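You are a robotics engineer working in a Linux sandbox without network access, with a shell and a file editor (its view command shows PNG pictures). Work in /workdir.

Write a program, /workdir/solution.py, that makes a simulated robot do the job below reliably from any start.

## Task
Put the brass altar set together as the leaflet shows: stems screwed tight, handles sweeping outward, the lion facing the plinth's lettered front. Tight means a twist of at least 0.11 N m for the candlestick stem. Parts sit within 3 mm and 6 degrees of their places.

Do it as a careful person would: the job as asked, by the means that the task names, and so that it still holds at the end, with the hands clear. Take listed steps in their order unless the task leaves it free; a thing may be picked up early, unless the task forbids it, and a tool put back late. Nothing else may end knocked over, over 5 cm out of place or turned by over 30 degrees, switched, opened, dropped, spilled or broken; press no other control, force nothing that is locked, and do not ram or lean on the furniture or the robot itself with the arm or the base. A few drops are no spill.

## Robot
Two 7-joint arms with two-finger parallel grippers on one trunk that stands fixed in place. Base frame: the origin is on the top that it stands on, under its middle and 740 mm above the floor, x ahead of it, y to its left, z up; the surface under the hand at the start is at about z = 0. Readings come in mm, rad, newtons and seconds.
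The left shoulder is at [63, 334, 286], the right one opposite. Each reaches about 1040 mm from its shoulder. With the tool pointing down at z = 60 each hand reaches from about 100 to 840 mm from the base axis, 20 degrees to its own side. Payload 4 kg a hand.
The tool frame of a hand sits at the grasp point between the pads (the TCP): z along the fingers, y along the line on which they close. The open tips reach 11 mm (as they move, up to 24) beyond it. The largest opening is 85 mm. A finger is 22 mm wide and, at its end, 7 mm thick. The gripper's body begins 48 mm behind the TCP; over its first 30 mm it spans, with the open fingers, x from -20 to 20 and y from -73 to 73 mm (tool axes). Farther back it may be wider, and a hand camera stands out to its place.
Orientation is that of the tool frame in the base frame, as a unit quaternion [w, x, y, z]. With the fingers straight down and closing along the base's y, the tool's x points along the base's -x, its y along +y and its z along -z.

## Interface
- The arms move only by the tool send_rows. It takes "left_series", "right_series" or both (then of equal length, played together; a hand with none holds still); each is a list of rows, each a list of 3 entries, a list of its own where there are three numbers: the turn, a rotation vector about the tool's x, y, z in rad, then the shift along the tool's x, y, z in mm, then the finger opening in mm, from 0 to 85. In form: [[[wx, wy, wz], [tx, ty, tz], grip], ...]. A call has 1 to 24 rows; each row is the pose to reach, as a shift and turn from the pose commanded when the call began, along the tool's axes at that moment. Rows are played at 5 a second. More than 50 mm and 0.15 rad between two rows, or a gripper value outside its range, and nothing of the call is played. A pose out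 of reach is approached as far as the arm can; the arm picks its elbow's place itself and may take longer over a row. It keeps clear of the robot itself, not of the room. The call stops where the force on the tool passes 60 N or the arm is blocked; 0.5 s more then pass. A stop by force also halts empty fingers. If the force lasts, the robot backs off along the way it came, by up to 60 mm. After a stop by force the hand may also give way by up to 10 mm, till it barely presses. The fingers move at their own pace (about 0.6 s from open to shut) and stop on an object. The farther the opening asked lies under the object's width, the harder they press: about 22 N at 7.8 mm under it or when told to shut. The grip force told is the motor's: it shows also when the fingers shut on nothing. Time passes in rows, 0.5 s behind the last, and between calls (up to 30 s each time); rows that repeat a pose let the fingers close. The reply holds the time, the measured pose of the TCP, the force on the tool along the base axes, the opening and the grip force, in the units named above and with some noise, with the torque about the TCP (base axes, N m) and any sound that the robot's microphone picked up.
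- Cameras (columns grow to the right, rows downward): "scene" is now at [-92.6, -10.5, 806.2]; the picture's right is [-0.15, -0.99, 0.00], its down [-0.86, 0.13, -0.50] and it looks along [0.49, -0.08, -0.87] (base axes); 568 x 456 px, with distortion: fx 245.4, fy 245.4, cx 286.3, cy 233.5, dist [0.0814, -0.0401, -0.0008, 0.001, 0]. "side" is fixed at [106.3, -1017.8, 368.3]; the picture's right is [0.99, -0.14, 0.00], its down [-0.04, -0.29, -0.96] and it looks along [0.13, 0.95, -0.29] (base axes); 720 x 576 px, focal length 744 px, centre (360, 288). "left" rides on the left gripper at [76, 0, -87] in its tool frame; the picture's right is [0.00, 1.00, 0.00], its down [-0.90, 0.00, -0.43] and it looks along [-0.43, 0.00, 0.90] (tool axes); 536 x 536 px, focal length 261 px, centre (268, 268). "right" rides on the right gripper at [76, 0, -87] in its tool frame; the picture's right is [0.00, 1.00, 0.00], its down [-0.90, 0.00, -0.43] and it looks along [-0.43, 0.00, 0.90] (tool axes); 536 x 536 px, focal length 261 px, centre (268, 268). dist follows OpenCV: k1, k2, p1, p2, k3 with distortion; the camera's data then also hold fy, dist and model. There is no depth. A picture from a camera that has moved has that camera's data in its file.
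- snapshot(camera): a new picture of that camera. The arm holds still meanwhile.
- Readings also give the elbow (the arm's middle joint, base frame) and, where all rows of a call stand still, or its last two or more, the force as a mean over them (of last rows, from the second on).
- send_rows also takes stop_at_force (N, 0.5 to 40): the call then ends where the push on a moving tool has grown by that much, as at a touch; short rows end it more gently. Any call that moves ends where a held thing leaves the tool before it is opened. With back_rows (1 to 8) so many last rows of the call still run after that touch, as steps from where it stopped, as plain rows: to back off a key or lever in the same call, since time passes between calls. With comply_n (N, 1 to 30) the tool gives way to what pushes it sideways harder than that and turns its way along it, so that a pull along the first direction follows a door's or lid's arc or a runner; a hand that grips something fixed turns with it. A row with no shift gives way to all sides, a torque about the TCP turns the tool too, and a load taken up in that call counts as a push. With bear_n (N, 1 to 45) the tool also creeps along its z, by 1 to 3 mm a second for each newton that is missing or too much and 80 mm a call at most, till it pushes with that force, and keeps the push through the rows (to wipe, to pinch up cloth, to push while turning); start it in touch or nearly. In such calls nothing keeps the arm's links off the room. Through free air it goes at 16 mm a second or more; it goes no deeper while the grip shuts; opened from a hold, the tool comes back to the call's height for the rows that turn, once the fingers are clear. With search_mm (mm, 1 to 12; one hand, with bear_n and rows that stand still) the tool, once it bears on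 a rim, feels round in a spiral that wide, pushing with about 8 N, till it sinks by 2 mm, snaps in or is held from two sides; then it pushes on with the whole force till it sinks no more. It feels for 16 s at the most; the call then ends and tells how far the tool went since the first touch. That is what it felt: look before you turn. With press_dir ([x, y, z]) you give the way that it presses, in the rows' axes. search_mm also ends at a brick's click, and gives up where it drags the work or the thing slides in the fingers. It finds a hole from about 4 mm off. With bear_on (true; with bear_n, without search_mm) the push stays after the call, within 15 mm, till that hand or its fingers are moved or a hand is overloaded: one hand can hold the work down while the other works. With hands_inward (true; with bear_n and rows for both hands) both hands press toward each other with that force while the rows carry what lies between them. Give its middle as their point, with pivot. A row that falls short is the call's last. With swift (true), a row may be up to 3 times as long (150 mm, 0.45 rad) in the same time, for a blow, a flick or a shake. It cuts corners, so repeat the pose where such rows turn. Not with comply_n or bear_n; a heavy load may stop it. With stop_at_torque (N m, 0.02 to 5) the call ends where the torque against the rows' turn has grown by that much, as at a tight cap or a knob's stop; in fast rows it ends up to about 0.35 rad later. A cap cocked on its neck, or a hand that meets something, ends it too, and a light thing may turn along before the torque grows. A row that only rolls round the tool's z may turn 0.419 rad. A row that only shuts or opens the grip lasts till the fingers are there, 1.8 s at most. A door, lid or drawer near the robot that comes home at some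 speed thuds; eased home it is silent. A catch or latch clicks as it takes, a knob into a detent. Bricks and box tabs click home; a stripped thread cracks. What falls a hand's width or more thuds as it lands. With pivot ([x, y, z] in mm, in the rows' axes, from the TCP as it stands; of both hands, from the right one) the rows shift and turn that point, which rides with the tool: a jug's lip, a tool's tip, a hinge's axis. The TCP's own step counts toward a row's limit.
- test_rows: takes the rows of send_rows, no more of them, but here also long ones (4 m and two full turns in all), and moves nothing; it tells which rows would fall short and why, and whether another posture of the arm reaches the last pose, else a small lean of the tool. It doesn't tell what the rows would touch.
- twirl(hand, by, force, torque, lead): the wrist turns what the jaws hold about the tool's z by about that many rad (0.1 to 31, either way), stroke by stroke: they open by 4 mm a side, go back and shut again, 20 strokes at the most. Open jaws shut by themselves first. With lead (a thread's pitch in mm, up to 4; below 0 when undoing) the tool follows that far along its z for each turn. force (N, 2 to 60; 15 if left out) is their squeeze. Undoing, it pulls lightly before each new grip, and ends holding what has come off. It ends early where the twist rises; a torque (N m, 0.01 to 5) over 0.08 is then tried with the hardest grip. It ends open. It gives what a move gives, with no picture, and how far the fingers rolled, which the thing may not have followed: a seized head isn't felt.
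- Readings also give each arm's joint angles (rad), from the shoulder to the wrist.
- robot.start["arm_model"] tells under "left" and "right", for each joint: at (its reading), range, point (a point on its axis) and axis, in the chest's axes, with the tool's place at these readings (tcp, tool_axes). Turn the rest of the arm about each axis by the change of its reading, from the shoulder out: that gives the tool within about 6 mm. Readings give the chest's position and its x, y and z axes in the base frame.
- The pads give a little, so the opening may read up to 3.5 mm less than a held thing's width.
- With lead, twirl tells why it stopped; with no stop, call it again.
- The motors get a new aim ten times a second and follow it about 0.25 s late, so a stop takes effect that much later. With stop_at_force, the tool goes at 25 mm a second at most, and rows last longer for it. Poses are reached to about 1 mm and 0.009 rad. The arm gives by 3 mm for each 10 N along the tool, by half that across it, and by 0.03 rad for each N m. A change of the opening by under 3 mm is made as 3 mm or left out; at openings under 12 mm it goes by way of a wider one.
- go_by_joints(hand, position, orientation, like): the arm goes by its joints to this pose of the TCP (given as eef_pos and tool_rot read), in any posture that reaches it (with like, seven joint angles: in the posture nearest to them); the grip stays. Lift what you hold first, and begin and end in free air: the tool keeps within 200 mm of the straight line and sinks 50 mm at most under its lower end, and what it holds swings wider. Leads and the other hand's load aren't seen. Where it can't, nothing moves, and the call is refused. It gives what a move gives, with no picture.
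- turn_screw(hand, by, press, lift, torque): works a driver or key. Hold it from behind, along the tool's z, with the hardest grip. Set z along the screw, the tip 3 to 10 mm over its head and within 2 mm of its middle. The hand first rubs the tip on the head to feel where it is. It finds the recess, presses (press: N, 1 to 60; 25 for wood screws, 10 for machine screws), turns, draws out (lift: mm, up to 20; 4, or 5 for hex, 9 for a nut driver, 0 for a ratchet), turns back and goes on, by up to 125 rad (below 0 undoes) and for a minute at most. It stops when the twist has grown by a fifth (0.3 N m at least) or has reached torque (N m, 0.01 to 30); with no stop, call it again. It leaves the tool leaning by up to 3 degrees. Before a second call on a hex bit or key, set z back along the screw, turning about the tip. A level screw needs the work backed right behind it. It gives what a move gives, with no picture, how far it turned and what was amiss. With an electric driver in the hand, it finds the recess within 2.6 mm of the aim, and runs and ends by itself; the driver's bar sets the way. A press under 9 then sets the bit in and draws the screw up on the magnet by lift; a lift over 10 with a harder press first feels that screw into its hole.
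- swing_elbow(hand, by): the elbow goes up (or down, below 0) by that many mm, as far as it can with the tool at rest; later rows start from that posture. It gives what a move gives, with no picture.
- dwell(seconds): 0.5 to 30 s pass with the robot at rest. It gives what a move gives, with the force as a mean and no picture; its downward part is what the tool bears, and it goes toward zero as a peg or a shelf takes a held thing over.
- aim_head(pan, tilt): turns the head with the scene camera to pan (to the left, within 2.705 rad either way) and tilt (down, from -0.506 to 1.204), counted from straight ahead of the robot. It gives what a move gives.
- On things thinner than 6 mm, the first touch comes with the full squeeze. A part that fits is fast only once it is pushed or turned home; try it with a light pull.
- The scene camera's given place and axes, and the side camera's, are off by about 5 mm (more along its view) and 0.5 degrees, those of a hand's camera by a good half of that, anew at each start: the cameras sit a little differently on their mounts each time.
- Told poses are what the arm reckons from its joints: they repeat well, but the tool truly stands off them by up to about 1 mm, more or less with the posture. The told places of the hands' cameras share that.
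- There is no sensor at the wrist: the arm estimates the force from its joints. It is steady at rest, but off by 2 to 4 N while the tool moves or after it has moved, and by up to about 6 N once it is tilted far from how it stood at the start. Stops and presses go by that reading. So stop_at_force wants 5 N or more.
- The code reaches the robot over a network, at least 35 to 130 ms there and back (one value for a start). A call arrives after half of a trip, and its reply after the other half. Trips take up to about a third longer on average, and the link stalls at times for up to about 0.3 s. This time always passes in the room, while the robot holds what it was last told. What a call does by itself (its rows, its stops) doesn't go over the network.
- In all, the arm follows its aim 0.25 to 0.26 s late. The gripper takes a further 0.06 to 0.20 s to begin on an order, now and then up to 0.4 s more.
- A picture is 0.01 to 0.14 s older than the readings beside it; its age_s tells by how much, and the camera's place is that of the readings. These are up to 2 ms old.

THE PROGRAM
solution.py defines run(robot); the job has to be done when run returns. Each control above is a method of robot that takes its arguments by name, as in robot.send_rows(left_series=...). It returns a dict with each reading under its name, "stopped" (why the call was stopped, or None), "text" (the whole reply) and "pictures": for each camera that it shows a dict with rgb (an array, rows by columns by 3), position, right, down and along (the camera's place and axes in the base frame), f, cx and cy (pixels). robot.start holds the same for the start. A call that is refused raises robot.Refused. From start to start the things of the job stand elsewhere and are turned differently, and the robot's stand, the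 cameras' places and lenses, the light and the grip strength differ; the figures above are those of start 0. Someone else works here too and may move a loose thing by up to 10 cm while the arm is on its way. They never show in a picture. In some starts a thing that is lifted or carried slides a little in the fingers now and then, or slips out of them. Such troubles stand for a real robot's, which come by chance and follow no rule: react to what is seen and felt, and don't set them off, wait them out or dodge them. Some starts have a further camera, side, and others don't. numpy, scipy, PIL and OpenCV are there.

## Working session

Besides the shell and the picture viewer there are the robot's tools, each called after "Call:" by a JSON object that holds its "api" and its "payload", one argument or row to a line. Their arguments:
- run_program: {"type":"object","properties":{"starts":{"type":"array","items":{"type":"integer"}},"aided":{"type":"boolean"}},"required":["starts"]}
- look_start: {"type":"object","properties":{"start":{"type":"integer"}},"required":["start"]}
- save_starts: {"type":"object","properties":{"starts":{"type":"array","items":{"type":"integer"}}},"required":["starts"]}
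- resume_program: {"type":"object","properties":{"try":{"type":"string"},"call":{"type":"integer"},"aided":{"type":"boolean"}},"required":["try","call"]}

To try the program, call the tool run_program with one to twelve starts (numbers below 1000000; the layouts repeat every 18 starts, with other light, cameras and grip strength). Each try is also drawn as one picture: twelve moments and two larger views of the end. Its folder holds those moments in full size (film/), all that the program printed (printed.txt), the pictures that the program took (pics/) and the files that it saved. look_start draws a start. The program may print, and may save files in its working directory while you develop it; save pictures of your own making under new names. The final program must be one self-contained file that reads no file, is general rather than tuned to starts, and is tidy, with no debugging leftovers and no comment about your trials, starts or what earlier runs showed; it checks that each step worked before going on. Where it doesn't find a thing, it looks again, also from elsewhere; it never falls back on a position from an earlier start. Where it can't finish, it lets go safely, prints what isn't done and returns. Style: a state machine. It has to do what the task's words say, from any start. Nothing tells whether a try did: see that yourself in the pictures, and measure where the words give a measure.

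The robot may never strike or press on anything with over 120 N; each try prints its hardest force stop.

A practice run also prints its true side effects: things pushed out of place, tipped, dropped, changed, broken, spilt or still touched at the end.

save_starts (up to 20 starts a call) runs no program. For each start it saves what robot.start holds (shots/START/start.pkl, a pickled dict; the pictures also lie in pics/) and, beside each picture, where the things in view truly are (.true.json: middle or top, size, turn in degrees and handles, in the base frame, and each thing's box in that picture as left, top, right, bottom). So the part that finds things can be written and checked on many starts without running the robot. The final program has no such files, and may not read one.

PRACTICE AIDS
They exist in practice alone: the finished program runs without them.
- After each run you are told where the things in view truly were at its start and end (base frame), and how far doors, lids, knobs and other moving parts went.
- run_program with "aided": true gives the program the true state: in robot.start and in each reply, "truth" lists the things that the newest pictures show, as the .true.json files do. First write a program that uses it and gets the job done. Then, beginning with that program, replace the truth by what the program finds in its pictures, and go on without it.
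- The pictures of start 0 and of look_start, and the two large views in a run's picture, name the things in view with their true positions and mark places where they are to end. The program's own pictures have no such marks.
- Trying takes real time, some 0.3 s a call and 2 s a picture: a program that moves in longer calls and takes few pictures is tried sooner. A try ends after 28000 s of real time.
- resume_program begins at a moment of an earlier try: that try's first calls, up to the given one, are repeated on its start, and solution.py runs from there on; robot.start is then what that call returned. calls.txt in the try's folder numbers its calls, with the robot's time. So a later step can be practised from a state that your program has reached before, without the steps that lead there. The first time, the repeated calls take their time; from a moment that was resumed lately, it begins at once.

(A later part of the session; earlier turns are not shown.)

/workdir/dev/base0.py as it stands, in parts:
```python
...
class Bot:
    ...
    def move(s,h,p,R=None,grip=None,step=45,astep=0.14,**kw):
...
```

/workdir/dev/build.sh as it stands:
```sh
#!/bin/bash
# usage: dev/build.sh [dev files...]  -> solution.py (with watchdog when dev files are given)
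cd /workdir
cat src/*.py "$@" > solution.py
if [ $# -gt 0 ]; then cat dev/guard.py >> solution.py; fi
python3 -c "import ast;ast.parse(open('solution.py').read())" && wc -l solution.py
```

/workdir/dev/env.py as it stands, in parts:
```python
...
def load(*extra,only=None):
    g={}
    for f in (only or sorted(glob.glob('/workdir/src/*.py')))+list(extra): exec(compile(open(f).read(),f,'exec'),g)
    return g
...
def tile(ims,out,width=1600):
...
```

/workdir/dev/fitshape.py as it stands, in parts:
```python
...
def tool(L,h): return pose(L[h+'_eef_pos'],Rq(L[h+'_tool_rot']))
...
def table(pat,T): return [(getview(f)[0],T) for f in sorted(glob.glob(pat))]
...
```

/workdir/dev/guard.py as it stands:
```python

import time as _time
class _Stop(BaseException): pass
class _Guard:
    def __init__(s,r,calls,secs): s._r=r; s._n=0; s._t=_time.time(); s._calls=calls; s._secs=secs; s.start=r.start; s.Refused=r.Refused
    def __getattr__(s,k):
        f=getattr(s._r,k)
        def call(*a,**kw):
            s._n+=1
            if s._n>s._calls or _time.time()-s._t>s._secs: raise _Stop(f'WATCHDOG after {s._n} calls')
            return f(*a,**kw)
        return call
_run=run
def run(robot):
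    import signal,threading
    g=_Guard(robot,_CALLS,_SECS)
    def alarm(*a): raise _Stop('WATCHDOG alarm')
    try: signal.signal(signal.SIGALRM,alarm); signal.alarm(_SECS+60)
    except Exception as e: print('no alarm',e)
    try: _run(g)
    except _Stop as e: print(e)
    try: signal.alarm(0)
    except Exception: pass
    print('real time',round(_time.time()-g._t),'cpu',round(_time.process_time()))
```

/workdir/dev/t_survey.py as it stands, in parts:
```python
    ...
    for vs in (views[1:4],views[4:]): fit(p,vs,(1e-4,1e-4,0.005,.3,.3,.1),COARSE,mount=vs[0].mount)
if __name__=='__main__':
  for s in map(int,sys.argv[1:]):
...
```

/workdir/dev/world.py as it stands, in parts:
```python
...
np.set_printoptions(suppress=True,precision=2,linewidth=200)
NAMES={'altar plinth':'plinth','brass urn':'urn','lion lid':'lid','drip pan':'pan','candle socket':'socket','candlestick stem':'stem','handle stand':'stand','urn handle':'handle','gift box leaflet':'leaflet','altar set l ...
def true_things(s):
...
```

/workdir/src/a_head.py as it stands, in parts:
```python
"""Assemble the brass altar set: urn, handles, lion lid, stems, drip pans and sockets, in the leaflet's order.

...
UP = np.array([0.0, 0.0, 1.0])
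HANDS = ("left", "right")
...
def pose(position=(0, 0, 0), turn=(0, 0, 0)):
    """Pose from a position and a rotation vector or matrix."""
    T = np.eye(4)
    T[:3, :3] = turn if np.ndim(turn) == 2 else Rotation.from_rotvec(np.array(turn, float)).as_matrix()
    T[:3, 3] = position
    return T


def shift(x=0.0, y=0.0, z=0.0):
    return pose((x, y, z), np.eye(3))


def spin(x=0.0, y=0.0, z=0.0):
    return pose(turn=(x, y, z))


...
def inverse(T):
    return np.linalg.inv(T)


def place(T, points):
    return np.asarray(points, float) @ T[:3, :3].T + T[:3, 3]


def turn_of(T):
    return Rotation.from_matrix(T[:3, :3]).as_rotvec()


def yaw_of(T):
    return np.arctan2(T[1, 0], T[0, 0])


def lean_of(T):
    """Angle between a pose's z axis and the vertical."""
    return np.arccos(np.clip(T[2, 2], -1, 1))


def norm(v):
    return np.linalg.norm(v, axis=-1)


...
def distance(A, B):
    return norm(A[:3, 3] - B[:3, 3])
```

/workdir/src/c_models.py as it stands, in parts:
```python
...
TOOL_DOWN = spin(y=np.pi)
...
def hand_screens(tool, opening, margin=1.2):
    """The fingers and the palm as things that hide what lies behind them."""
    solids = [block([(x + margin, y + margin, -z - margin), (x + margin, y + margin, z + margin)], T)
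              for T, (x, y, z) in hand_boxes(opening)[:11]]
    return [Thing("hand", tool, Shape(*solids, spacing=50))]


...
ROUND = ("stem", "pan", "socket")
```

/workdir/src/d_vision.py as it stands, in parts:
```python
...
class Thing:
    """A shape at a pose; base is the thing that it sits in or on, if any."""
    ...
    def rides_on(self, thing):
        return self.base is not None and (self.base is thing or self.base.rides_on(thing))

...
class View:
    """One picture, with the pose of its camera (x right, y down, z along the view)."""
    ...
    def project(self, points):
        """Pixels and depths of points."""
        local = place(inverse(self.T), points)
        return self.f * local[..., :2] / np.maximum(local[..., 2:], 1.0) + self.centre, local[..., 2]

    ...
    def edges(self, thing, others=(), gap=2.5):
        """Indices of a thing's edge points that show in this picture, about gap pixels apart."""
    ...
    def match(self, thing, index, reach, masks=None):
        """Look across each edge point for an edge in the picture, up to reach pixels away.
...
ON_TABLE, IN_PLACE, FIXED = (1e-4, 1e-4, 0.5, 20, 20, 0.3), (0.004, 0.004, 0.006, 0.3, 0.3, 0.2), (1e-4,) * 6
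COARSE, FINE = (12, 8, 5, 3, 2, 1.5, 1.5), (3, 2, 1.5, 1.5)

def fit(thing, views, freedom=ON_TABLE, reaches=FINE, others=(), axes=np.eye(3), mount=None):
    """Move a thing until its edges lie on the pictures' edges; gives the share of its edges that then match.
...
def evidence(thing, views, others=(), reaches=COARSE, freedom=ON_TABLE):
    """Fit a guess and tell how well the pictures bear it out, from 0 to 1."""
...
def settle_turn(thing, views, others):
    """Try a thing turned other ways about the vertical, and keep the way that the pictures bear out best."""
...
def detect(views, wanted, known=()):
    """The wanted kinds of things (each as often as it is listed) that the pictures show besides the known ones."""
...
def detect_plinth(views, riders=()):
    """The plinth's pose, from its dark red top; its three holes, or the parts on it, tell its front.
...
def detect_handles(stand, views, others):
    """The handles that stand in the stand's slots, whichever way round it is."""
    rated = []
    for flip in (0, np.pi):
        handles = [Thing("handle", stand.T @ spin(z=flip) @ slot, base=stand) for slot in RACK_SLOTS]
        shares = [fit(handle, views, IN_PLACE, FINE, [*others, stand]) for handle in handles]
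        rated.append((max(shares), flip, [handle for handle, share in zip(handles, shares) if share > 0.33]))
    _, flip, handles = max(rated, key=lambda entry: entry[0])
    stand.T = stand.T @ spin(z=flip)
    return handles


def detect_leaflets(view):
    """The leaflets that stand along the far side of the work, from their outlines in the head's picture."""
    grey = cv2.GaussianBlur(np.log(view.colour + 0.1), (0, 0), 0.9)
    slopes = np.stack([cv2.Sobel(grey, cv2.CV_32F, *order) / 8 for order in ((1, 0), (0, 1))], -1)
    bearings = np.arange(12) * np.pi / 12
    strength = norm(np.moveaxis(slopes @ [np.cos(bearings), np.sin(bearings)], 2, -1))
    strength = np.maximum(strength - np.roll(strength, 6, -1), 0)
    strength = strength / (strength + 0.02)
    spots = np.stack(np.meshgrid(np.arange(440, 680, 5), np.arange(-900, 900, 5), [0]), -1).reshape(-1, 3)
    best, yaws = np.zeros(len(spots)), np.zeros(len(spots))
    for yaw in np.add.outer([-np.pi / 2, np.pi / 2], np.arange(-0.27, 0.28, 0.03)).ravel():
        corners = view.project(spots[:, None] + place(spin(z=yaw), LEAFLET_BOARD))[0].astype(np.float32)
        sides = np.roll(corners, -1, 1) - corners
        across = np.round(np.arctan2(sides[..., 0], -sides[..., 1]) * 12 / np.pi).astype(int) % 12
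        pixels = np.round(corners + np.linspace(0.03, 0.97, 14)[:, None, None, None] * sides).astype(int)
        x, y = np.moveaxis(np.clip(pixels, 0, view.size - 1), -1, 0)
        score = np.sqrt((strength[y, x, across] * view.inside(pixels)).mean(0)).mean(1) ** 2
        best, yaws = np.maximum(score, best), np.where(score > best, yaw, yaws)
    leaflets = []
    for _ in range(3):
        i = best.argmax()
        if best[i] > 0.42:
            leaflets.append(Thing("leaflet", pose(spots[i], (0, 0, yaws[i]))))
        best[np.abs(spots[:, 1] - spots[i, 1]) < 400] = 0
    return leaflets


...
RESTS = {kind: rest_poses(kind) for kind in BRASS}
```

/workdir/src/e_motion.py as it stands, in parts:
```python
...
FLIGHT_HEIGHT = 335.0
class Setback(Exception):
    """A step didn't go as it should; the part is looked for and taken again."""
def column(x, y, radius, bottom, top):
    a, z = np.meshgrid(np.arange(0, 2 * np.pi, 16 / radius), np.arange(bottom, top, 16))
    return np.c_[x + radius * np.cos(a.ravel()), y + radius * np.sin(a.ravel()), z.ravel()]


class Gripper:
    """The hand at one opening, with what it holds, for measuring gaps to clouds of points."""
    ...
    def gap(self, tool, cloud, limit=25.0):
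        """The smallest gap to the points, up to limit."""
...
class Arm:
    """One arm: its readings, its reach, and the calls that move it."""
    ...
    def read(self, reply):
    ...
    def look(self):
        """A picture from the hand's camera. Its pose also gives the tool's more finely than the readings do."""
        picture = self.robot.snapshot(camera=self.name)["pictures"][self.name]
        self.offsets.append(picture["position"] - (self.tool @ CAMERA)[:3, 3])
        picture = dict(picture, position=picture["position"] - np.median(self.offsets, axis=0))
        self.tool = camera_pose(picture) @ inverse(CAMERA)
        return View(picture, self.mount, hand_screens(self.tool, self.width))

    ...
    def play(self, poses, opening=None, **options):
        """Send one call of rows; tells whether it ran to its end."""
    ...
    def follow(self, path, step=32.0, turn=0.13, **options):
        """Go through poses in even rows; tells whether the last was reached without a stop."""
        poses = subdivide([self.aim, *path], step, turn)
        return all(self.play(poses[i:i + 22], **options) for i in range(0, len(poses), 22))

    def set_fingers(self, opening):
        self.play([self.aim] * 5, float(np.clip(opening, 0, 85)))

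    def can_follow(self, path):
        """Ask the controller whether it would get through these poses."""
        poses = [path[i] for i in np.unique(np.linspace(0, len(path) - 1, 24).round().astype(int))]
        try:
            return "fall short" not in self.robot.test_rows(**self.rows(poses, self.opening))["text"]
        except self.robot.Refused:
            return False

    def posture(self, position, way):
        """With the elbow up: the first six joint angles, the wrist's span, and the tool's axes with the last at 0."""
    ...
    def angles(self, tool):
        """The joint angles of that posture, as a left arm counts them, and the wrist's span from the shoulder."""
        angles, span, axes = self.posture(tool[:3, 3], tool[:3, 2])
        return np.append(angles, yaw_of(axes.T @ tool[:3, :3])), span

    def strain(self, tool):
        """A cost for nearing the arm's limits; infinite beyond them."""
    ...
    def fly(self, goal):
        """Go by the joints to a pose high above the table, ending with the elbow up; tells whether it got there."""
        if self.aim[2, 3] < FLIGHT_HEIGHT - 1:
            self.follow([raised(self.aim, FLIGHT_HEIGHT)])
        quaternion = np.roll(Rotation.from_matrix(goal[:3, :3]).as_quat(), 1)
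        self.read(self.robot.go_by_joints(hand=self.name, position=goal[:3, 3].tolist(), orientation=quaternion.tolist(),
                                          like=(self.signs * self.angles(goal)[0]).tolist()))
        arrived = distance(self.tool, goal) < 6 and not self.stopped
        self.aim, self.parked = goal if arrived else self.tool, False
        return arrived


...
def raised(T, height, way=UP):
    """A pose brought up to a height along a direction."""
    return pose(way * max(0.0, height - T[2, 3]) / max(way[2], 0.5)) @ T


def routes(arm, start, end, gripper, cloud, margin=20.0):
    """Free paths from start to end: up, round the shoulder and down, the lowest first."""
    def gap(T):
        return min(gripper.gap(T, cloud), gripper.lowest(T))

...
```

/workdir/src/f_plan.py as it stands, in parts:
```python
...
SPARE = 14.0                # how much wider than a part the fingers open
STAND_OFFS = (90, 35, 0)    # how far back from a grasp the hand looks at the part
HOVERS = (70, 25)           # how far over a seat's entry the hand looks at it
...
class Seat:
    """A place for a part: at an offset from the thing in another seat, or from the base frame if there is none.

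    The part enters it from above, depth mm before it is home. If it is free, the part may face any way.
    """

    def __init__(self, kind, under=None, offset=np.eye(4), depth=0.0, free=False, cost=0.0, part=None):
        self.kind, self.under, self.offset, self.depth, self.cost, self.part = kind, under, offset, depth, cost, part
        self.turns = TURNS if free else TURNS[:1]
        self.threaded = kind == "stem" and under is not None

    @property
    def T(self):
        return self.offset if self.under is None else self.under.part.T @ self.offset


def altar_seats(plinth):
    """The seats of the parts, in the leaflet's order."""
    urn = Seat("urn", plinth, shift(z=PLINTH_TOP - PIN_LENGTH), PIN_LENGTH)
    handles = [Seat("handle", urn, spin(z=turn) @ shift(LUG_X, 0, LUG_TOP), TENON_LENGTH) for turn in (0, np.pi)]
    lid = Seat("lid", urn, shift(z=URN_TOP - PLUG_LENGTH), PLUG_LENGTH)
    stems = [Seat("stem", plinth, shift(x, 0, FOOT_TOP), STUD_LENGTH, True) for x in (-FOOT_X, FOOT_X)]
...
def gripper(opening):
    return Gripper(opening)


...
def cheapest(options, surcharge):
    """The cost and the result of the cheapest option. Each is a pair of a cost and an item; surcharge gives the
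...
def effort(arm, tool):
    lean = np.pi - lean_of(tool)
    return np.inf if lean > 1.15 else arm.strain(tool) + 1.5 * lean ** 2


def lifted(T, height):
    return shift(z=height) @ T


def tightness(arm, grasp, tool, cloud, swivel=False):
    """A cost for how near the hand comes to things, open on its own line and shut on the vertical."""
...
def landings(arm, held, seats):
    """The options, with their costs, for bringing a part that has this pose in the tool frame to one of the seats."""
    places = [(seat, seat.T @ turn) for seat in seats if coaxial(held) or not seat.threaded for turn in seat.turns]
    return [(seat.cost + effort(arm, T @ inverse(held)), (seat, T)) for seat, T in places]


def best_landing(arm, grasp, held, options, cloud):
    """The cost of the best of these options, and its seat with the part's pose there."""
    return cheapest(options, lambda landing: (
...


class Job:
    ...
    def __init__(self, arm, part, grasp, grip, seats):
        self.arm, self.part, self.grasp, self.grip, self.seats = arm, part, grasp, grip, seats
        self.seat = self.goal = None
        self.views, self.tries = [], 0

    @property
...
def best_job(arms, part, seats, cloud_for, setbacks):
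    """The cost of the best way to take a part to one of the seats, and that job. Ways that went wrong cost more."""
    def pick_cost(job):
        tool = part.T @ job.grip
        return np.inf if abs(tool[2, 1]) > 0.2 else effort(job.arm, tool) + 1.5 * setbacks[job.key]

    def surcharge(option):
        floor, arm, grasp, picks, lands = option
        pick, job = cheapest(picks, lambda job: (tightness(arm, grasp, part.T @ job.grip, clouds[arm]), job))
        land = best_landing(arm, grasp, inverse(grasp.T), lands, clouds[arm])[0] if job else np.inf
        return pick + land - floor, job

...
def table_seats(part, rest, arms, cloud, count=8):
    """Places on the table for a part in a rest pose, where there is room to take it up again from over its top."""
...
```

```bash
cd /workdir; cat > src/g_assembly.py <<'E'

# ---------------------------------------------------------------- the state machine

SWEEPS = [((320, 520), (330, 310), (310, 100)), ((230, 580), (390, 430), (390, 190), (270, 30))]
TWIST, THREAD_PITCH = 0.17, 1.0
MOST_STATES, MOST_SETBACKS, MOST_SURVEYS = 400, 14, 4


def upright(x, y, z, yaw):
    return pose((x, y, z), (0, 0, yaw)) @ TOOL_DOWN


class Assembly:
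    """Each state is a method that does one step, checks it, and gives the next state."""

    def __init__(self, robot):
        self.robot = robot
        self.arms = [Arm(robot, name) for name in HANDS]
        self.plinth = Seat("plinth")
        self.seats = altar_seats(self.plinth)
        self.leaflets, self.loose, self.stand = None, [], None
        self.job, self.surveys, self.setbacks = None, 0, collections.Counter()

    def run(self):
        state = self.survey
        for _ in range(MOST_STATES):
            try:
                state = state()
            except (Setback, self.robot.Refused) as trouble:
                print(f"{state.__name__}: {trouble}")
                self.setbacks[self.job and self.job.key] += 1
                state = self.recover if self.setbacks.total() <= MOST_SETBACKS else None
            if state is None:
                break
        self.finish()

    # ------------------------------------------------------------ what is known

    @property
    def things(self):
        seated = [seat.part for seat in (self.plinth, *self.seats)]
        return [thing for thing in (*seated, self.stand, *self.loose, *(self.leaflets or ())) if thing]

    @property
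    def open_seats(self):
        return [seat for seat in self.seats if seat.part is None]

    def cloud(self, arm, without=None):
        """Points on all that an arm's hand has to keep off: the things, the head's pole, and both arms' columns."""
        clouds = [place(thing.T, thing.shape.cloud) for thing in self.things if thing is not without]
        for other in self.arms:
            clouds += [column(*other.shoulder[:2], 48, 0, 190),
                       column(*other.shoulder[:2], 62, 190, 345 if other is arm else 750)]
        return np.vstack([*clouds, column(-5, 0, 60, 0, 800)])

    def locate(self, thing, views, extra=()):
        """Fit a thing to the pictures, beginning with what it stands on; tells how well they bear it out."""
        others = [*self.things, *extra]
        if thing.base is None:
            return evidence(thing, views, others, COARSE, NEAR)
        root = next(other for other in others if other.base is None and thing.rides_on(other))
        fit(root, views, NEAR, COARSE, others)
        return evidence(thing, views, others, FINE, IN_PLACE)

    # ------------------------------------------------------------ getting about

    def park(self, arm):
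        if not arm.parked:
            arm.fly(upright(130, 700 * arm.side, 400, np.pi + 1.2 * arm.side))
            arm.parked = True

    def make_ready(self, arm, goal):
        """Clear the other arm away, and bring this one high up on the way to a goal, with its elbow up."""
        for other in self.arms:
            if other is not arm:
                self.park(other)
        x, y = np.clip(goal[:2, 3], (300, -150), (380, 150)) if arm.side * goal[1, 3] < 150 else (360, goal[1, 3])
        position = np.array([x, y, FLIGHT_HEIGHT])
        arm.fly(pose(position, arm.posture(position, -UP)[2]) @ spin(z=arm.angles(goal)[0][6]))

    def travel(self, arm, goal):
        hand = Gripper(arm.width, arm.load)
        for path in itertools.islice(routes(arm, arm.aim, goal, hand, self.cloud(arm)), 8):
            if arm.can_follow(path):
                return arm.move(path)
        raise Setback("no free way")

    # ------------------------------------------------------------ states: finding things

    def survey(self):
        """Look over the whole table with both hands, from other places each time, and find the plinth."""
        self.job, self.views = None, []
        self.surveys += 1
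        if self.surveys > MOST_SURVEYS:
            return None
        for arm in self.arms:
            arm.rise()
        for arm, other in (self.arms, self.arms[::-1]):
            self.park(other)
            for x, y in SWEEPS[(self.surveys - 1) % len(SWEEPS)]:
                arm.fly(upright(x, arm.side * y, FLIGHT_HEIGHT, np.pi) @ spin(y=0.2))
                self.views.append(arm.look())
        seated = [seat.part for seat in self.seats if seat.part]
        T = detect_plinth(self.views, [Thing(part.kind, inverse(self.plinth.part.T) @ part.T) for part in seated])
        if T is None:
            return self.survey
        if self.plinth.part is None:
            self.plinth.part = Thing("plinth", T)
            return self.calibrate
        self.plinth.part.T = T
        for seat in self.seats:
            if seat.part:
                seat.part.T = seat.T
        return self.identify

    def calibrate(self):
        """Find how the cameras sit on their mounts from views of the plinth, and where the leaflets stand."""
        plinth = self.plinth.part
        for arm in self.arms:
            self.park(arm)
        self.robot.aim_head(pan=0.0, tilt=1.0)
        overview = View(self.robot.snapshot(camera="scene")["pictures"]["scene"])
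        fit(Thing("plinth", plinth.T), [overview], FIXED, COARSE, mount=overview.mount)
        self.leaflets = detect_leaflets(overview)
        for arm in self.arms:
            position, cloud = np.array([min(plinth.T[0, 3], 340), plinth.T[1, 3], 170]), self.cloud(arm)
            middle = pose(position, arm.posture(position, -UP)[2])
            goals = [goal for goal in (middle @ spin(z=roll) for roll in (-2.4, -0.8, 0.8, 2.4))
                     if np.isfinite(arm.strain(goal)) and gripper(85.0).gap(goal, cloud) > 15]
            self.make_ready(arm, goals[0] if goals else middle)
            for goal in goals:
                self.travel(arm, goal)
                self.views.append(arm.look())
            fit(Thing("plinth", plinth.T), [view for view in self.views if view.mount is arm.mount],
                (1e-4, 1e-4, 0.5, 20, 20, 1e-4), COARSE + FINE, mount=arm.mount)
        fit(plinth, self.views, ON_TABLE, COARSE)
        return self.identify

    def identify(self):
        """Find the parts that are not yet in their seats."""
        self.loose, self.stand = [], None
        wanted = [seat.kind for seat in self.open_seats]
        found = detect(self.views, wanted + ["rack"], self.things)
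        self.loose = [thing for thing in found if thing.kind != "rack"]
        for thing in found:
            if thing.kind == "rack":
                self.stand = Thing("stand", thing.T)
                self.loose += detect_handles(self.stand, self.views, self.things)
        return self.choose

    # ------------------------------------------------------------ states: taking a part

    def choose(self):
        """Plan the next move: a part to its seat if the hand can get there, else to a handier pose on the table."""
        if not self.open_seats:
            return self.inspect
        kind = self.open_seats[0].kind
        seats = [seat for seat in self.open_seats if seat.kind == kind]
        parts = [part for part in self.loose if part.kind == kind]
        if not parts:
            print(f"no {kind} found; looking again")
            return self.survey
        self.job = self.direct_job(parts, seats) or self.staging_job(parts)
        if self.job is None:
            raise Setback(f"no way to take the {kind}")
        return self.approach

    def direct_job(self, parts, seats):
        """The best job that brings a part to a seat, counting what the other part of a pair will then cost."""
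        def with_sequel(job):
            start, job.part.T = job.part.T, job.seats[0].T
            rest = [seat for seat in seats if seat not in job.seats]
            costs = [self.plan(part, rest)[0] for part in parts if rest and part is not job.part]
            job.part.T = start
            return min(*costs, 10.0) if costs else 0.0, job

        return cheapest([self.plan(part, [seat]) for part in parts for seat in seats], with_sequel)[1]

    def staging_job(self, parts):
        for rest, part in itertools.product(RESTS[parts[0].kind], parts):
            job = self.plan(part, table_seats(part, rest, self.arms, self.cloud(self.arms[0], part)))[1]
            if job:
                return job
        return None

    def plan(self, part, seats):
        return best_job(self.arms, part, seats, self.cloud, self.setbacks)

    def approach(self):
        """Close in on the part, looking at it on the way; it may have been moved meanwhile."""
        job, arm, part = self.job, self.job.arm, self.job.part
        planned, views = job.pick, []
        self.make_ready(arm, planned)
        arm.set_fingers(job.grasp.width + SPARE)
        for back in STAND_OFFS:
            if views:
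                arm.move([job.pick @ shift(z=-back)], step=10, stop_at_force=8)
            else:
                self.travel(arm, job.pick @ shift(z=-back))
            views.append(arm.look())
            if part.kind == "lid" and len(views) == 1:
                settle_turn(part, views, [thing for thing in self.things if thing is not part])
            if self.locate(part, views) < 0.4:
                return self.find_again(views[-1])
            if distance(job.pick, planned) > 10 or norm(turn_of(inverse(planned) @ job.pick)) > 0.3:
                arm.move([arm.aim @ shift(z=back - STAND_OFFS[0])])
                return self.choose
        arm.move([job.pick])
        return self.grasp

    def find_again(self, view):
        job, part = self.job, self.job.part
        self.loose.remove(part)
        job.arm.move([job.arm.aim @ shift(z=-50)])
        found = detect([view, job.arm.look()], [part.kind], self.things)
        if not found:
            raise Setback(f"the {part.kind} is not where it was")
        self.loose += found
        return self.choose

    def grasp(self):
        """Shut the fingers on the part and lift it."""
        job, arm, part = self.job, self.job.arm, self.job.part
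        arm.set_fingers(0)
        self.loose.remove(part)
        if not -4.5 < arm.width - job.grasp.width < 2:
            raise Setback(f"the fingers shut at {arm.width:.1f} mm on the {part.kind}")
        held = inverse(arm.tool) @ part.T
        arm.load = Thing(part.kind, shift(y=-(held @ job.grip)[1, 3]) @ held)
        self.measure_load(arm.look(), SNUG)
        arm.move([lifted(arm.aim, 30)], step=8)
        return self.carry

    def measure_load(self, view, freedom):
        """Fit the held part to a picture, and tell how well that bears it out."""
        arm, part = self.job.arm, self.job.part
        part.T, part.base = arm.tool @ arm.load.T, None
        share = fit(part, [view], freedom, FINE, self.things, arm.tool[:3, :3])
        arm.load.T = inverse(arm.tool) @ part.T
        return share

    # ------------------------------------------------------------ states: putting it in

    def carry(self):
        """Bring the part over the best seat for the way that it now sits in the fingers."""
        job, arm = self.job, self.job.arm
        landing = best_landing(arm, job.grasp, arm.load.T, landings(arm, arm.load.T, job.seats), self.cloud(arm))[1]
        if landing is None:
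            raise Setback(f"the {job.part.kind} can't be set in as it is held")
        job.seat, job.turn = landing[0], inverse(landing[0].T) @ landing[1]
        self.travel(arm, job.over(HOVERS[0] if job.seat.under else HOVERS[-1]))
        return self.align

    def align(self):
        """Look at the part and its seat together, and bring the one just over the other."""
        job, arm, views = self.job, self.job.arm, []
        for height in HOVERS if job.seat.under else HOVERS[-1:]:
            arm.move([job.over(height)], step=12)
            views.append(arm.look())
            if self.measure_load(views[-1], SNUG) < 0.3:
                raise Setback(f"the {job.part.kind} is not in the fingers as it was")
            if job.seat.under:
                views[-1].screens.append(Thing(job.part.kind, job.part.T))
                self.locate(job.seat.under.part, views)
        arm.move([job.over(4)], step=10)
        return self.insert

    def insert(self):
        """Lower the part till it is home; if it stands on the rim instead, feel for the hole."""
        job, arm = self.job, self.job.arm
        job.tries += 1
        home = job.over(-job.seat.depth)
        arm.follow([lifted(home, -1.5)], step=1.5, stop_at_force=6)
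        if job.seat.threaded:
            return self.screw
        if arm.tool[2, 3] - home[2, 3] > 2.5 and job.seat.under:
            arm.play([arm.aim] * 2, bear_n=10, search_mm=4, press_dir=(-arm.aim[2, :3]).tolist())
        if arm.tool[2, 3] - home[2, 3] < 2.5:
            return self.release
        arm.move([lifted(arm.aim, 15)], step=8)
        if job.tries < 3:
            return self.align
        raise Setback(f"the {job.part.kind} doesn't go in")

    def screw(self):
        """Turn the stem down till it is tight."""
        arm = self.job.arm
        for _ in range(4):
            reply = self.robot.twirl(hand=arm.name, by=25, force=20, torque=TWIST, lead=THREAD_PITCH)
            arm.read(reply)
            arm.aim = arm.tool
            print(reply["text"])
            if reply["stopped"]:
                break
        return self.release

    def release(self):
        """Let go and draw back."""
        job, arm, part = self.job, self.job.arm, self.job.part
        part.T, part.base = job.seat.T @ job.turn, job.seat.under and job.seat.under.part
        arm.set_fingers(job.grasp.width + SPARE)
        arm.load = None
        self.loose.append(part)
        return self.check

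    def check(self):
        """See from two distances whether the part sits where it was put."""
        job, arm, part, views = self.job, self.job.arm, self.job.part, []
        start, meant = arm.aim, part.T
        for back in (30, 80):
            arm.move([start @ shift(z=-back)], step=10)
            views.append(arm.look())
        if self.locate(part, views) < 0.3:
            raise Setback(f"the {part.kind} is not where it was put")
        if job.seat.under:
            fit(part, views, LOOSE, (5, *FINE), self.things)
            if not job.seat.holds(part):
                print(f"the {part.kind} doesn't sit right; taking it again")
                return self.choose
            self.loose.remove(part)
            job.seat.part, part.T = part, job.seat.T
        return self.choose

    # ------------------------------------------------------------ states: trouble and the end

    def recover(self):
        return None

    def inspect(self):
        return None

    def finish(self):
        for arm in self.arms:
            self.park(arm)
        missing = [seat.kind for seat in self.open_seats]
        print(f"not in place: {', '.join(missing)}" if missing else "the altar set is together")


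def run(robot):
    Assembly(robot).run()
E
python3 - <<'E'
def sub(f,a,b):
    s=open(f).read(); assert a in s,(f,a); open(f,'w').write(s.replace(a,b))
f='src/f_plan.py'
sub(f,'''        self.seat = self.goal = None
        self.views, self.tries = [], 0
''','''        self.seat, self.turn, self.tries = None, None, 0
        self.key = (arm.name, part.kind, *np.round(self.pick[:3, 1:3] * 2).ravel())
''')
sub(f,'''    @property
    def key(self):
        """Tells this way of taking the part from clearly different ones."""
        return self.arm.name, self.part.kind, *np.round((self.part.T @ self.grip)[:3, 1:3] * 2).ravel()
''','''    @property
    def pick(self):
        return self.part.T @ self.grip

    def over(self, height):
        """The tool's pose with the held part so high over its seat's entry."""
        return lifted(self.seat.T @ self.turn @ inverse(self.arm.load.T), self.seat.depth + height)
''')
sub(f,'''        tool = part.T @ job.grip
        return np.inf if abs(tool[2, 1]) > 0.2 else effort(job.arm, tool) + 1.5 * setbacks[job.key]''','''        return np.inf if abs(job.pick[2, 1]) > 0.2 else effort(job.arm, job.pick) + 1.5 * setbacks[job.key]''')
sub(f,'tightness(arm, grasp, part.T @ job.grip, clouds[arm])','tightness(arm, grasp, job.pick, clouds[arm])')
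sub(f,'''self.under.part.T @ self.offset

''','''self.under.part.T @ self.offset

    def holds(self, part):
        """Whether a part sits in it, well within what the task allows."""
        off = inverse(self.T) @ part.T
        return norm(off[:3, 3]) < 2.2 and (lean_of(off) if self.kind in ROUND else norm(turn_of(off))) < 0.08

''')
sub('src/d_vision.py','COARSE, FINE =','NEAR, LOOSE = (0.002, 0.002, 0.5, 20, 20, 1), (0.1, 0.1, 0.1, 3, 3, 3)\nSNUG = (0.01, 0.015, 0.02, 0.2, 0.3, 0.2)\nCOARSE, FINE =')
f='src/e_motion.py'
sub(f,'''    def set_fingers(''','''    def move(self, path, **options):
        if not self.follow(path, **options):
            raise Setback(f"the {self.name} hand was stopped: {self.stopped or 'out of reach'}")

    def rise(self):
        if self.aim[2, 3] < FLIGHT_HEIGHT - 1:
            self.follow([raised(self.aim, FLIGHT_HEIGHT)])

    def set_fingers(''')
sub(f,'''        if self.aim[2, 3] < FLIGHT_HEIGHT - 1:
            self.follow([raised(self.aim, FLIGHT_HEIGHT)])
        quaternion''','''        self.rise()
        quaternion''')
E
cat > dev/log.py <<'E'

_CALLS,_SECS=900,1500
import pickle as _pk, sys as _sys
np.set_printoptions(suppress=True,precision=2,linewidth=200)
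_NAMES={'altar plinth':'plinth','brass urn':'urn','lion lid':'lid','drip pan':'pan','candle socket':'socket','candlestick stem':'stem','handle stand':'stand','urn handle':'handle'}
_S=dict(n=0,asm=None,truth=[],t=0)
def _caller():
    f=_sys._getframe(2)
    while f and f.f_code.co_name not in _STATES: f=f.f_back
    return f.f_code.co_name if f else '?'
_STATES='survey calibrate identify choose approach find_again grasp carry align insert screw release check recover inspect finish set_down'.split()
def _wrap(cls,name,after=None,before=None):
    f=getattr(cls,name)
    @functools.wraps(f)
    def w(*a,**k):
        b=before(*a,**k) if before else None
        r=f(*a,**k)
        if after: after(r,b,*a,**k)
        return r
    setattr(cls,name,w)
def _pose(T): return f'{T[:3,3].round(1)} lean {np.degrees(lean_of(T)):.1f} yaw {np.degrees(yaw_of(T)):.1f}'
def _d(A,B,ax=None):
    d=inverse(A)@B; R=A[:3,:3] if ax is None else ax.T@A[:3,:3]
    return f'{R@d[:3,3]} {np.degrees(R@turn_of(d)).round(1)}'
def _true(th):
    c=[t for t in _S['truth'] if _NAMES.get(t['name'])==th.kind]
    if not c: return ''
    t=min(c,key=lambda t:norm(th.middle-t['centre']))
    return f" | true{(np.array(t['centre'])-th.middle).round(1)} yaw {t['yaw']} ({np.degrees(yaw_of(th.T)):.0f}) tilt {t['tilt']}"
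def _st(name):
    def before(self,*a):
        _S['asm']=self; j=self.job
        print(f"== {name} t={_S['t']:.0f} call={self.robot._n}"+(f" {j.part.kind} {j.arm.name} lean {np.pi-lean_of(j.pick):.2f} cost {j.grasp.cost:.1f} at {j.part.middle.round()} -> {'seat' if j.seats[0].under else 'table'}" if name=='approach' else ''),flush=True)
    if hasattr(Assembly,name): _wrap(Assembly,name,before=before)
for _n in _STATES: _st(_n)
def _read(r,b,self,reply):
    _S['t']=reply['time']; _S['reply']=reply
    if reply.get('stopped') or self.short: print('   stop:',reply['stopped'],self.short,'F',self.force,'z %.1f'%self.tool[2,3])
    for k in reply:
        if 'sound' in k or 'heard' in k: print('   ',k,reply[k])
_wrap(Arm,'read',after=_read)
_V0=View.__init__
def _vinit(self,picture,*a,**k): _V0(self,picture,*a,**k); self.picture=picture
View.__init__=_vinit
class _Snap:
    def __init__(s,r): s.r=r
    def __getattr__(s,k): return getattr(s.r,k)
    def snapshot(s,**k):
        r=s.r.snapshot(**k); _S['truth']=r.get('truth',[]); return r
_A0=Arm.__init__
def _ainit(self,robot,name): _A0(self,_Snap(robot),name)
Arm.__init__=_ainit
def _look(view,b,arm):
    a=_S['asm']; j=a.job; _S['n']+=1; view.number=_S['n']
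    th=a.things
    ok,png=cv2.imencode('.png',np.ascontiguousarray(view.picture['rgb'][...,:3]))
    _pk.dump(dict(n=_S['n'],state=_caller(),arm=arm.name,pic={k:v for k,v in view.picture.items() if k!='rgb'},png=png,mount=arm.mount.copy(),tool=arm.tool,width=arm.width,truth=_S['truth'],
        things=[(t.kind,t.T,th.index(t.base) if t.base in th else None) for t in th],part=j and (j.part.kind,j.part.T,th.index(j.part) if j.part in th else None),load=arm.load and arm.load.T),open('looks.pkl','ab'))
_wrap(Arm,'look',after=_look)
def _loc(r,b,self,thing,views,*a): print(f'   #{views[-1].number} locate {thing.kind} {r:.2f} moved {_d(b,thing.T,np.eye(3))}{_true(thing)}')
_wrap(Assembly,'locate',after=_loc,before=lambda self,thing,*a:thing.T)
def _ml(r,b,self,view,*a):
    arm=self.job.arm; t=Thing(arm.load.kind,arm.tool@arm.load.T); s=fit(t,[view],(0.02,0.1,0.05,3,0.5,3),(5,*FINE),self.things,arm.tool[:3,:3])
    print(f'   #{view.number} load {r:.2f} w {arm.width} moved {_d(b,arm.load.T,np.eye(3))} wide {s:.2f} {_d(arm.load.T,inverse(arm.tool)@t.T,np.eye(3))}{_true(self.job.part)}')
_wrap(Assembly,'measure_load',after=_ml,before=lambda self,*a:self.job.arm.load.T)
def _cal(r,b,self): print('   mounts',[(a.mount[:3,3].round(1),np.degrees(turn_of(a.mount)).round(2)) for a in self.arms],'leaflets',[l.T[:2,3] for l in self.leaflets],_true(self.plinth.part))
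_wrap(Assembly,'calibrate',after=_cal)
_wrap(Assembly,'identify',after=lambda r,b,self:print('   found',[(t.kind,t.middle.round().tolist(),round(getattr(t,'score',0),2)) for t in self.loose]))
def _ins(r,b,self):
    j=self.job; print('   off home',_d(j.over(-j.seat.depth),j.arm.tool,np.eye(3)),'F',j.arm.force,'->',r.__name__)
_wrap(Assembly,'insert',after=_ins)
def _play(r,b,self,poses,*a,**k):
    if 'search_mm' in k: print('   SEARCH',_S['reply']['text'][:400].replace('\n',' '))
_wrap(Arm,'play',after=_play)
_wrap(Seat,'holds',after=lambda r,b,self,part:print('   holds',r,_d(self.T,part.T,np.eye(3)),_true(part)))
E
bash dev/build.sh dev/log.py
```

```text
1535 solution.py
```

Call:
{"api": "run_program", "payload": {
  "starts": [2],
  "aided": true
}}

```text
start 2: the program ran to its end; ended at 186 s after 85 calls; force stops 0; side effects: none; picture: runs/013_start2/film.png
truly, at the start (base frame, mm): altar plinth middle [373.0, 111.0, 31.0], turned 96.0 degrees; brass urn middle [379.0, -145.0, 51.0], turned -70.0 degrees; urn handle middle [251.0, -94.0, 45.0], turned -76.0 degrees; urn handle middle [267.0, -157.0, 45.0], turned -76.0 degrees; lion lid middle [195.0, 60.0, 32.0], turned -110.0 degrees; drip pan middle [422.0, 388.0, 7.0], turned -176.0 degrees; candle socket middle [342.0, 302.0, 16.0], turned 22.0 degrees; drip pan middle [243.0, 541.0, 7.0], turned 173.0 degrees; candle socket middle [287.0, 463.0, 16.0], turned 166.0 degrees; candlestick stem middle [197.0, 287.0, 45.0], turned -74.0 degrees; candlestick stem middle [347.0, -264.0, 45.0], turned -72.0 degrees; altar set leaflet middle [576.0, 464.0, 133.0], turned -89.0 degrees; handle stand middle [259.0, -126.0, 10.0], turned -76.0 degrees; red gift box lid flap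 middle [530.0, 100.0, 2.0], turned to -0.0 degrees (shut 90.0, open 0.0); red gift box left lid wing middle [595.0, 6.0, 2.0], turned to 0.0 degrees (shut 90.0, open 0.0); gift box leaflet middle [551.0, -280.0, 133.0], turned 90.0 degrees
truly, at the end (base frame, mm): altar plinth middle [373.0, 111.0, 31.0], turned 96.0 degrees; brass urn middle [374.0, 110.0, 65.0], turned 95.0 degrees; urn handle middle [251.0, -94.0, 45.0], turned -76.0 degrees; urn handle middle [267.0, -157.0, 45.0], turned -76.0 degrees; lion lid middle [195.0, 60.0, 32.0], turned -110.0 degrees; drip pan middle [422.0, 388.0, 7.0], turned -176.0 degrees; candle socket middle [342.0, 302.0, 16.0], turned 22.0 degrees; drip pan middle [243.0, 541.0, 7.0], turned 173.0 degrees; candle socket middle [287.0, 463.0, 16.0], turned 166.0 degrees; candlestick stem middle [197.0, 287.0, 45.0], turned -74.0 degrees; candlestick stem middle [347.0, -264.0, 45.0], turned -72.0 degrees; pink banded bamboo tube middle [320.0, -775.0, 9.0], turned -90.0 degrees; teal banded bamboo tube middle [335.0, -679.0, 9.0], turned -90.0 degrees; orange banded bamboo tube middle [335.0, -727.0, 9.0], turned -90.0 degrees
truly, parts that move: red gift box lid flap turns from 90 (shut) to 0 (open) degrees: -0 at the start, -0 to -0 on the way, -0 at the end; red gift box left lid wing turns from 90 (shut) to 0 (open) degrees: 0 at the start, 0 to 0 on the way, 0 at the end; red gift box right lid wing turns from 90 (shut) to 0 (open) degrees: 0 at the start, 0 to 0 on the way, 0 at the end; red gift box lid turns from 90 (shut) to 0 (open) degrees: -0 at the start, -0 to -0 on the way, -0 at the end; red gift box left back ear turns from 90 (shut) to 0 (open) degrees: 0 at the start, 0 to 0 on the way, 0 at the end
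0], np.float64(0.75)), ('pan', [243.0, 541.0, 6.0], np.float64(0.77)), ('socket', [342.0, 303.0, 16.0], np.float64(0.71)), ('handle', [18.0, 716.0, 6.0], np.float64(0.57)), ('handle', [374.0, -673.0, 6.0], np.float64(0.48)), ('handle', [251.0, -94.0, 46.0], 0), ('handle', [267.0, -157.0, 46.0], 0)]
== choose t=112 call=47
== approach t=112 call=47 urn right lean 0.00 cost 0.0 at [ 379. -145.   51.] -> seat
   #15 locate urn 0.89 moved [ 0.08  0.21 -0.37] [-0. -0. -0.] | true[-0.5 -0.5  0. ] yaw -70.0 (-70) tilt 0
   #16 locate urn 0.87 moved [ 0.07 -0.12  0.13] [-0.  -0.1  0. ] | true[-0.5 -0.5 -0.1] yaw -70.0 (-70) tilt 0
   #17 locate urn 0.86 moved [ 0.2  -0.01  0.06] [-0. -0. -0.] | true[-0.7 -0.5 -0.1] yaw -70.0 (-70) tilt 0
== grasp t=144 call=58
   #18 load 0.78 w 49.9 moved [-0.01  0.1  -0.07] [-0.2 -0.1  0.2] wide 0.79 [ 0.51  0.   -0.21] [-0.   0.2 -0. ] | true[-0.7 -0.5 -0.1] yaw -70.0 (-70) tilt 0
== carry t=148 call=61
== align t=156 call=64
   #19 load 0.89 w 49.9 moved [ 0.23  0.06 -0.07] [-0.   0.1 -0.1] wide 0.88 [ 0.37 -0.05 -0.18] [ 0.   0.1 -0. ] | true[-0.2 -0.9 -0.7] yaw 95.0 (96) tilt 0
   #19 locate plinth 0.23 moved [ 0.01  0.34 -0.27] [-0. -0.  0.] | true[-0.7 -0.2  1.1] yaw 96.0 (96) tilt 0
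   #20 load 0.88 w 49.9 moved [ 0.14  0.02 -0.06] [-0.   0.1 -0. ] wide 0.87 [ 0.17 -0.06 -0.09] [0.  0.1 0. ] | true[ 0.6 -0.1 -0.1] yaw 95.0 (96) tilt 0
   #20 locate plinth 0.25 moved [ 0.01 -0.23  0.06] [-0. -0. -0.] | true[-0.7 -0.   1.1] yaw 96.0 (96) tilt 0
== insert t=160 call=69
   stop: stopped in row 10 (right hand): the force on the tool changed by as much as was asked; the commanded pose now lies on the row's line, as far along as the tool got False F [ 1.  -1.  -2.2] z 123.3
   off home [-0.27 -0.48  1.01] [-0.1  0.2 -0.1] F [ 1.  -1.  -2.2] -> release
== release t=162 call=70
== check t=164 call=71
   #22 locate urn 0.75 moved [ 0.04 -0.41  0.66] [ 0.2  0.1 -0.2] | true[ 0.3 -0.4 -0.1] yaw 95.0 (96) tilt 0
   holds True [-0.83  0.17  0.5 ] [ 0.1  0.4 -0.2]  | true[ 0.6 -0.6 -0.4] yaw 95.0 (96) tilt 0
== choose t=167 call=75
== approach t=167 call=75 handle right lean 0.00 cost 0.0 at [251. -94.  46.] -> seat
   #23 locate handle 0.00 moved [ 0.42 -0.45 -0.41] [ 0.   0.  -0.1] | true[-0.1  0.7 -0.4] yaw -76.0 (-76) tilt 0
== find_again t=177 call=81
approach: the handle is not where it was
== recover t=178 call=83
== finish t=178 call=83
not in place: handle, handle, lid, stem, stem, pan, pan, socket, socket
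real time 142 cpu 21
```

```bash
cd /workdir; cat > dev/looks.py <<'E'
from dev.world import *
def looks(run):
    f=open(glob.glob(f'/workdir/runs/{run}*/looks.pkl')[0],'rb'); out={}
    while True:
        try: d=pickle.load(f)
        except EOFError: return out
        out[d['n']]=d
def mk(d,mount=None):
    pic=dict(d['pic'],rgb=cv2.imdecode(d['png'],1))
    v=View(pic,d['mount'].copy() if mount is None else mount,hand_screens(d['tool'],d['width']))
    th=[Thing(k,T) for k,T,b in d['things']]
    for t,(k,T,b) in zip(th,d['things']): t.base=None if b is None else th[b]
    part=None
    if d['part']:
        k,T,i=d['part']; part=th[i] if i is not None else Thing(k,T if d['load'] is None else d['tool']@d['load'])
    return v,th,part
if __name__=='__main__':
    # usage: run n1 n2 ... [-p pad] ; shows the part of the job with neighbours, as predicted before the fit
    a=sys.argv[1:]; pad=40; box=400; raw='-r' in a
    if raw: a.remove('-r')
    if '-p' in a: i=a.index('-p'); pad=int(a[i+1]); del a[i:i+2]
    if '-b' in a: i=a.index('-b'); box=int(a[i+1]); del a[i:i+2]
    L=looks(a[0]); ims=[]
    for n in map(int,a[1:]):
        v,th,part=mk(L[n])
        if part is None: lo,hi=np.array([0,0]),v.size
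        else:
            pts=v.project(place(part.T,part.shape.points))[0]; lo=np.clip(pts.min(0)-pad,0,v.size-8).astype(int); hi=np.clip(pts.max(0)+pad,lo+8,v.size).astype(int)
        s=box/max(hi-lo); im=cv2.resize(np.clip(v.colour[lo[1]:hi[1],lo[0]:hi[0],::-1]*215,0,255).astype('u1'),None,fx=s,fy=s,interpolation=cv2.INTER_CUBIC)
        al=[t for t in th if t.kind!='leaflet']+([part] if part and part not in th else [])
        for t in ([] if raw else al):
            idx=v.edges(t,[o for o in al if o is not t],gap=3)
            if len(idx)==0: continue
            P,m,_,w=v.match(t,idx,1.5)
            for u,mm,ww in zip(v.project(P)[0],m,w): cv2.circle(im,tuple(((u-lo+0.5)*s-0.5).round().astype(int)),1,(0,255,0) if abs(mm)<0.8 and ww>0.3 else (255,0,255),-1)
        cv2.putText(im,f"{n} {L[n]['state']}",(3,14),0,0.5,(255,0,0),1); ims.append(im)
    tile(ims,'v/a.png',1640)
E
head -30 runs/013_start2/printed.txt | cut -c1-250; python3 -m dev.looks 013 19 20 21 23
```

```text
== survey t=0 call=0
== calibrate t=43 call=16
   mounts [(array([ 3. , -1. , -2.6]), array([-0.39,  0.1 , -0.22])), (array([-0.9,  2.6,  5.1]), array([ 0.22, -0.02,  0.04]))] leaflets [array([585., 470.]), array([ 550., -275.]), array([ 650., -675.])]  | true[-0.7  0.1  0.8] yaw 96.0 (96) tilt 0
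== identify t=112 call=47
   found [('lid', [194.0, 60.0, 32.0], np.float64(0.87)), ('urn', [379.0, -145.0, 51.0], np.float64(0.84)), ('stem', [197.0, 287.0, 45.0], np.float64(0.84)), ('pan', [423.0, 388.0, 7.0], np.float64(0.8)), ('socket', [288.0, 464.0, 16.0], np.float64(0
== choose t=112 call=47
== approach t=112 call=47 urn right lean 0.00 cost 0.0 at [ 379. -145.   51.] -> seat
   #15 locate urn 0.89 moved [ 0.08  0.21 -0.37] [-0. -0. -0.] | true[-0.5 -0.5  0. ] yaw -70.0 (-70) tilt 0
   #16 locate urn 0.87 moved [ 0.07 -0.12  0.13] [-0.  -0.1  0. ] | true[-0.5 -0.5 -0.1] yaw -70.0 (-70) tilt 0
   #17 locate urn 0.86 moved [ 0.2  -0.01  0.06] [-0. -0. -0.] | true[-0.7 -0.5 -0.1] yaw -70.0 (-70) tilt 0
== grasp t=144 call=58
   #18 load 0.78 w 49.9 moved [-0.01  0.1  -0.07] [-0.2 -0.1  0.2] wide 0.79 [ 0.51  0.   -0.21] [-0.   0.2 -0. ] | true[-0.7 -0.5 -0.1] yaw -70.0 (-70) tilt 0
== carry t=148 call=61
== align t=156 call=64
   #19 load 0.89 w 49.9 moved [ 0.23  0.06 -0.07] [-0.   0.1 -0.1] wide 0.88 [ 0.37 -0.05 -0.18] [ 0.   0.1 -0. ] | true[-0.2 -0.9 -0.7] yaw 95.0 (96) tilt 0
   #19 locate plinth 0.23 moved [ 0.01  0.34 -0.27] [-0. -0.  0.] | true[-0.7 -0.2  1.1] yaw 96.0 (96) tilt 0
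   #20 load 0.88 w 49.9 moved [ 0.14  0.02 -0.06] [-0.   0.1 -0. ] wide 0.87 [ 0.17 -0.06 -0.09] [0.  0.1 0. ] | true[ 0.6 -0.1 -0.1] yaw 95.0 (96) tilt 0
   #20 locate plinth 0.25 moved [ 0.01 -0.23  0.06] [-0. -0. -0.] | true[-0.7 -0.   1.1] yaw 96.0 (96) tilt 0
== insert t=160 call=69
   stop: stopped in row 10 (right hand): the force on the tool changed by as much as was asked; the commanded pose now lies on the row's line, as far along as the tool got False F [ 1.  -1.  -2.2] z 123.3
   off home [-0.27 -0.48  1.01] [-0.1  0.2 -0.1] F [ 1.  -1.  -2.2] -> release
== release t=162 call=70
== check t=164 call=71
   #22 locate urn 0.75 moved [ 0.04 -0.41  0.66] [ 0.2  0.1 -0.2] | true[ 0.3 -0.4 -0.1] yaw 95.0 (96) tilt 0
   holds True [-0.83  0.17  0.5 ] [ 0.1  0.4 -0.2]  | true[ 0.6 -0.6 -0.4] yaw 95.0 (96) tilt 0
== choose t=167 call=75
== approach t=167 call=75 handle right lean 0.00 cost 0.0 at [251. -94.  46.] -> seat
   #23 locate handle 0.00 moved [ 0.42 -0.45 -0.41] [ 0.   0.  -0.1] | true[-0.1  0.7 -0.4] yaw -76.0 (-76) tilt 0
== find_again t=177 call=81
approach: the handle is not where it was
```

View /workdir/v/a.png

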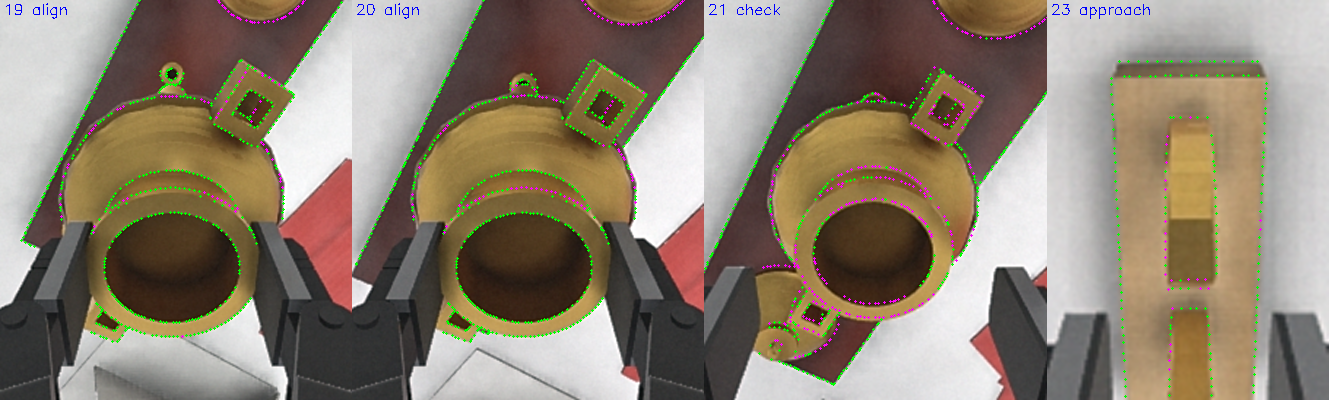

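```bash
cd /workdir; python3 - <<'E'
def sub(f,a,b):
    s=open(f).read(); assert a in s,(f,a); open(f,'w').write(s.replace(a,b))
f='src/g_assembly.py'
sub(f,'''    def locate(self, thing, views, extra=()):
        """Fit a thing to the pictures, beginning with what it stands on; tells how well they bear it out."""
        others = [*self.things, *extra]
        if thing.base is None:
            return evidence(thing, views, others, COARSE, NEAR)
        root = next(other for other in others if other.base is None and thing.rides_on(other))
        fit(root, views, NEAR, COARSE, others)
        return evidence(thing, views, others, FINE, IN_PLACE)
''','''    def locate(self, thing, views):
        """Fit a thing to the pictures, beginning with what it stands on; tells how well they bear it out."""
        things = self.things
        if thing in self.loose and thing.base is None:
            return evidence(thing, views, things, COARSE, NEAR)
        root = next((other for other in things if other.base is None and thing.rides_on(other)), thing)
        share = fit(root, views, NEAR, COARSE, things)
        return share if thing is root else fit(thing, views, IN_PLACE, FINE, things)
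''')
sub(f,'''        found = detect(self.views, wanted + ["rack"], self.things)
        self.loose = [thing for thing in found if thing.kind != "rack"]
        for thing in found:
            if thing.kind == "rack":
                self.stand = Thing("stand", thing.T)
                self.loose += detect_handles(self.stand, self.views, self.things)
        return self.choose
''','''        found = detect(self.views, [kind for kind in wanted if kind != "handle"] + ["rack", "stand"], self.things)
        self.loose = [thing for thing in found if thing.kind in wanted]
        stands = [Thing("stand", thing.T) for thing in found if thing.kind not in wanted]
        handles = detect_handles(stands[0], self.views, self.things) if stands else []
        self.stand = stands[0] if stands else None
        self.loose += handles
        if len(handles) < wanted.count("handle"):
            self.loose += detect(self.views, ["handle"] * (wanted.count("handle") - len(handles)), self.things)
        return self.choose
''')
sub('dev/log.py',"round(getattr(t,'score',0),2)","round(float(getattr(t,'score',0)),2)")
E
bash dev/build.sh dev/log.py
```

```text
1537 solution.py
```

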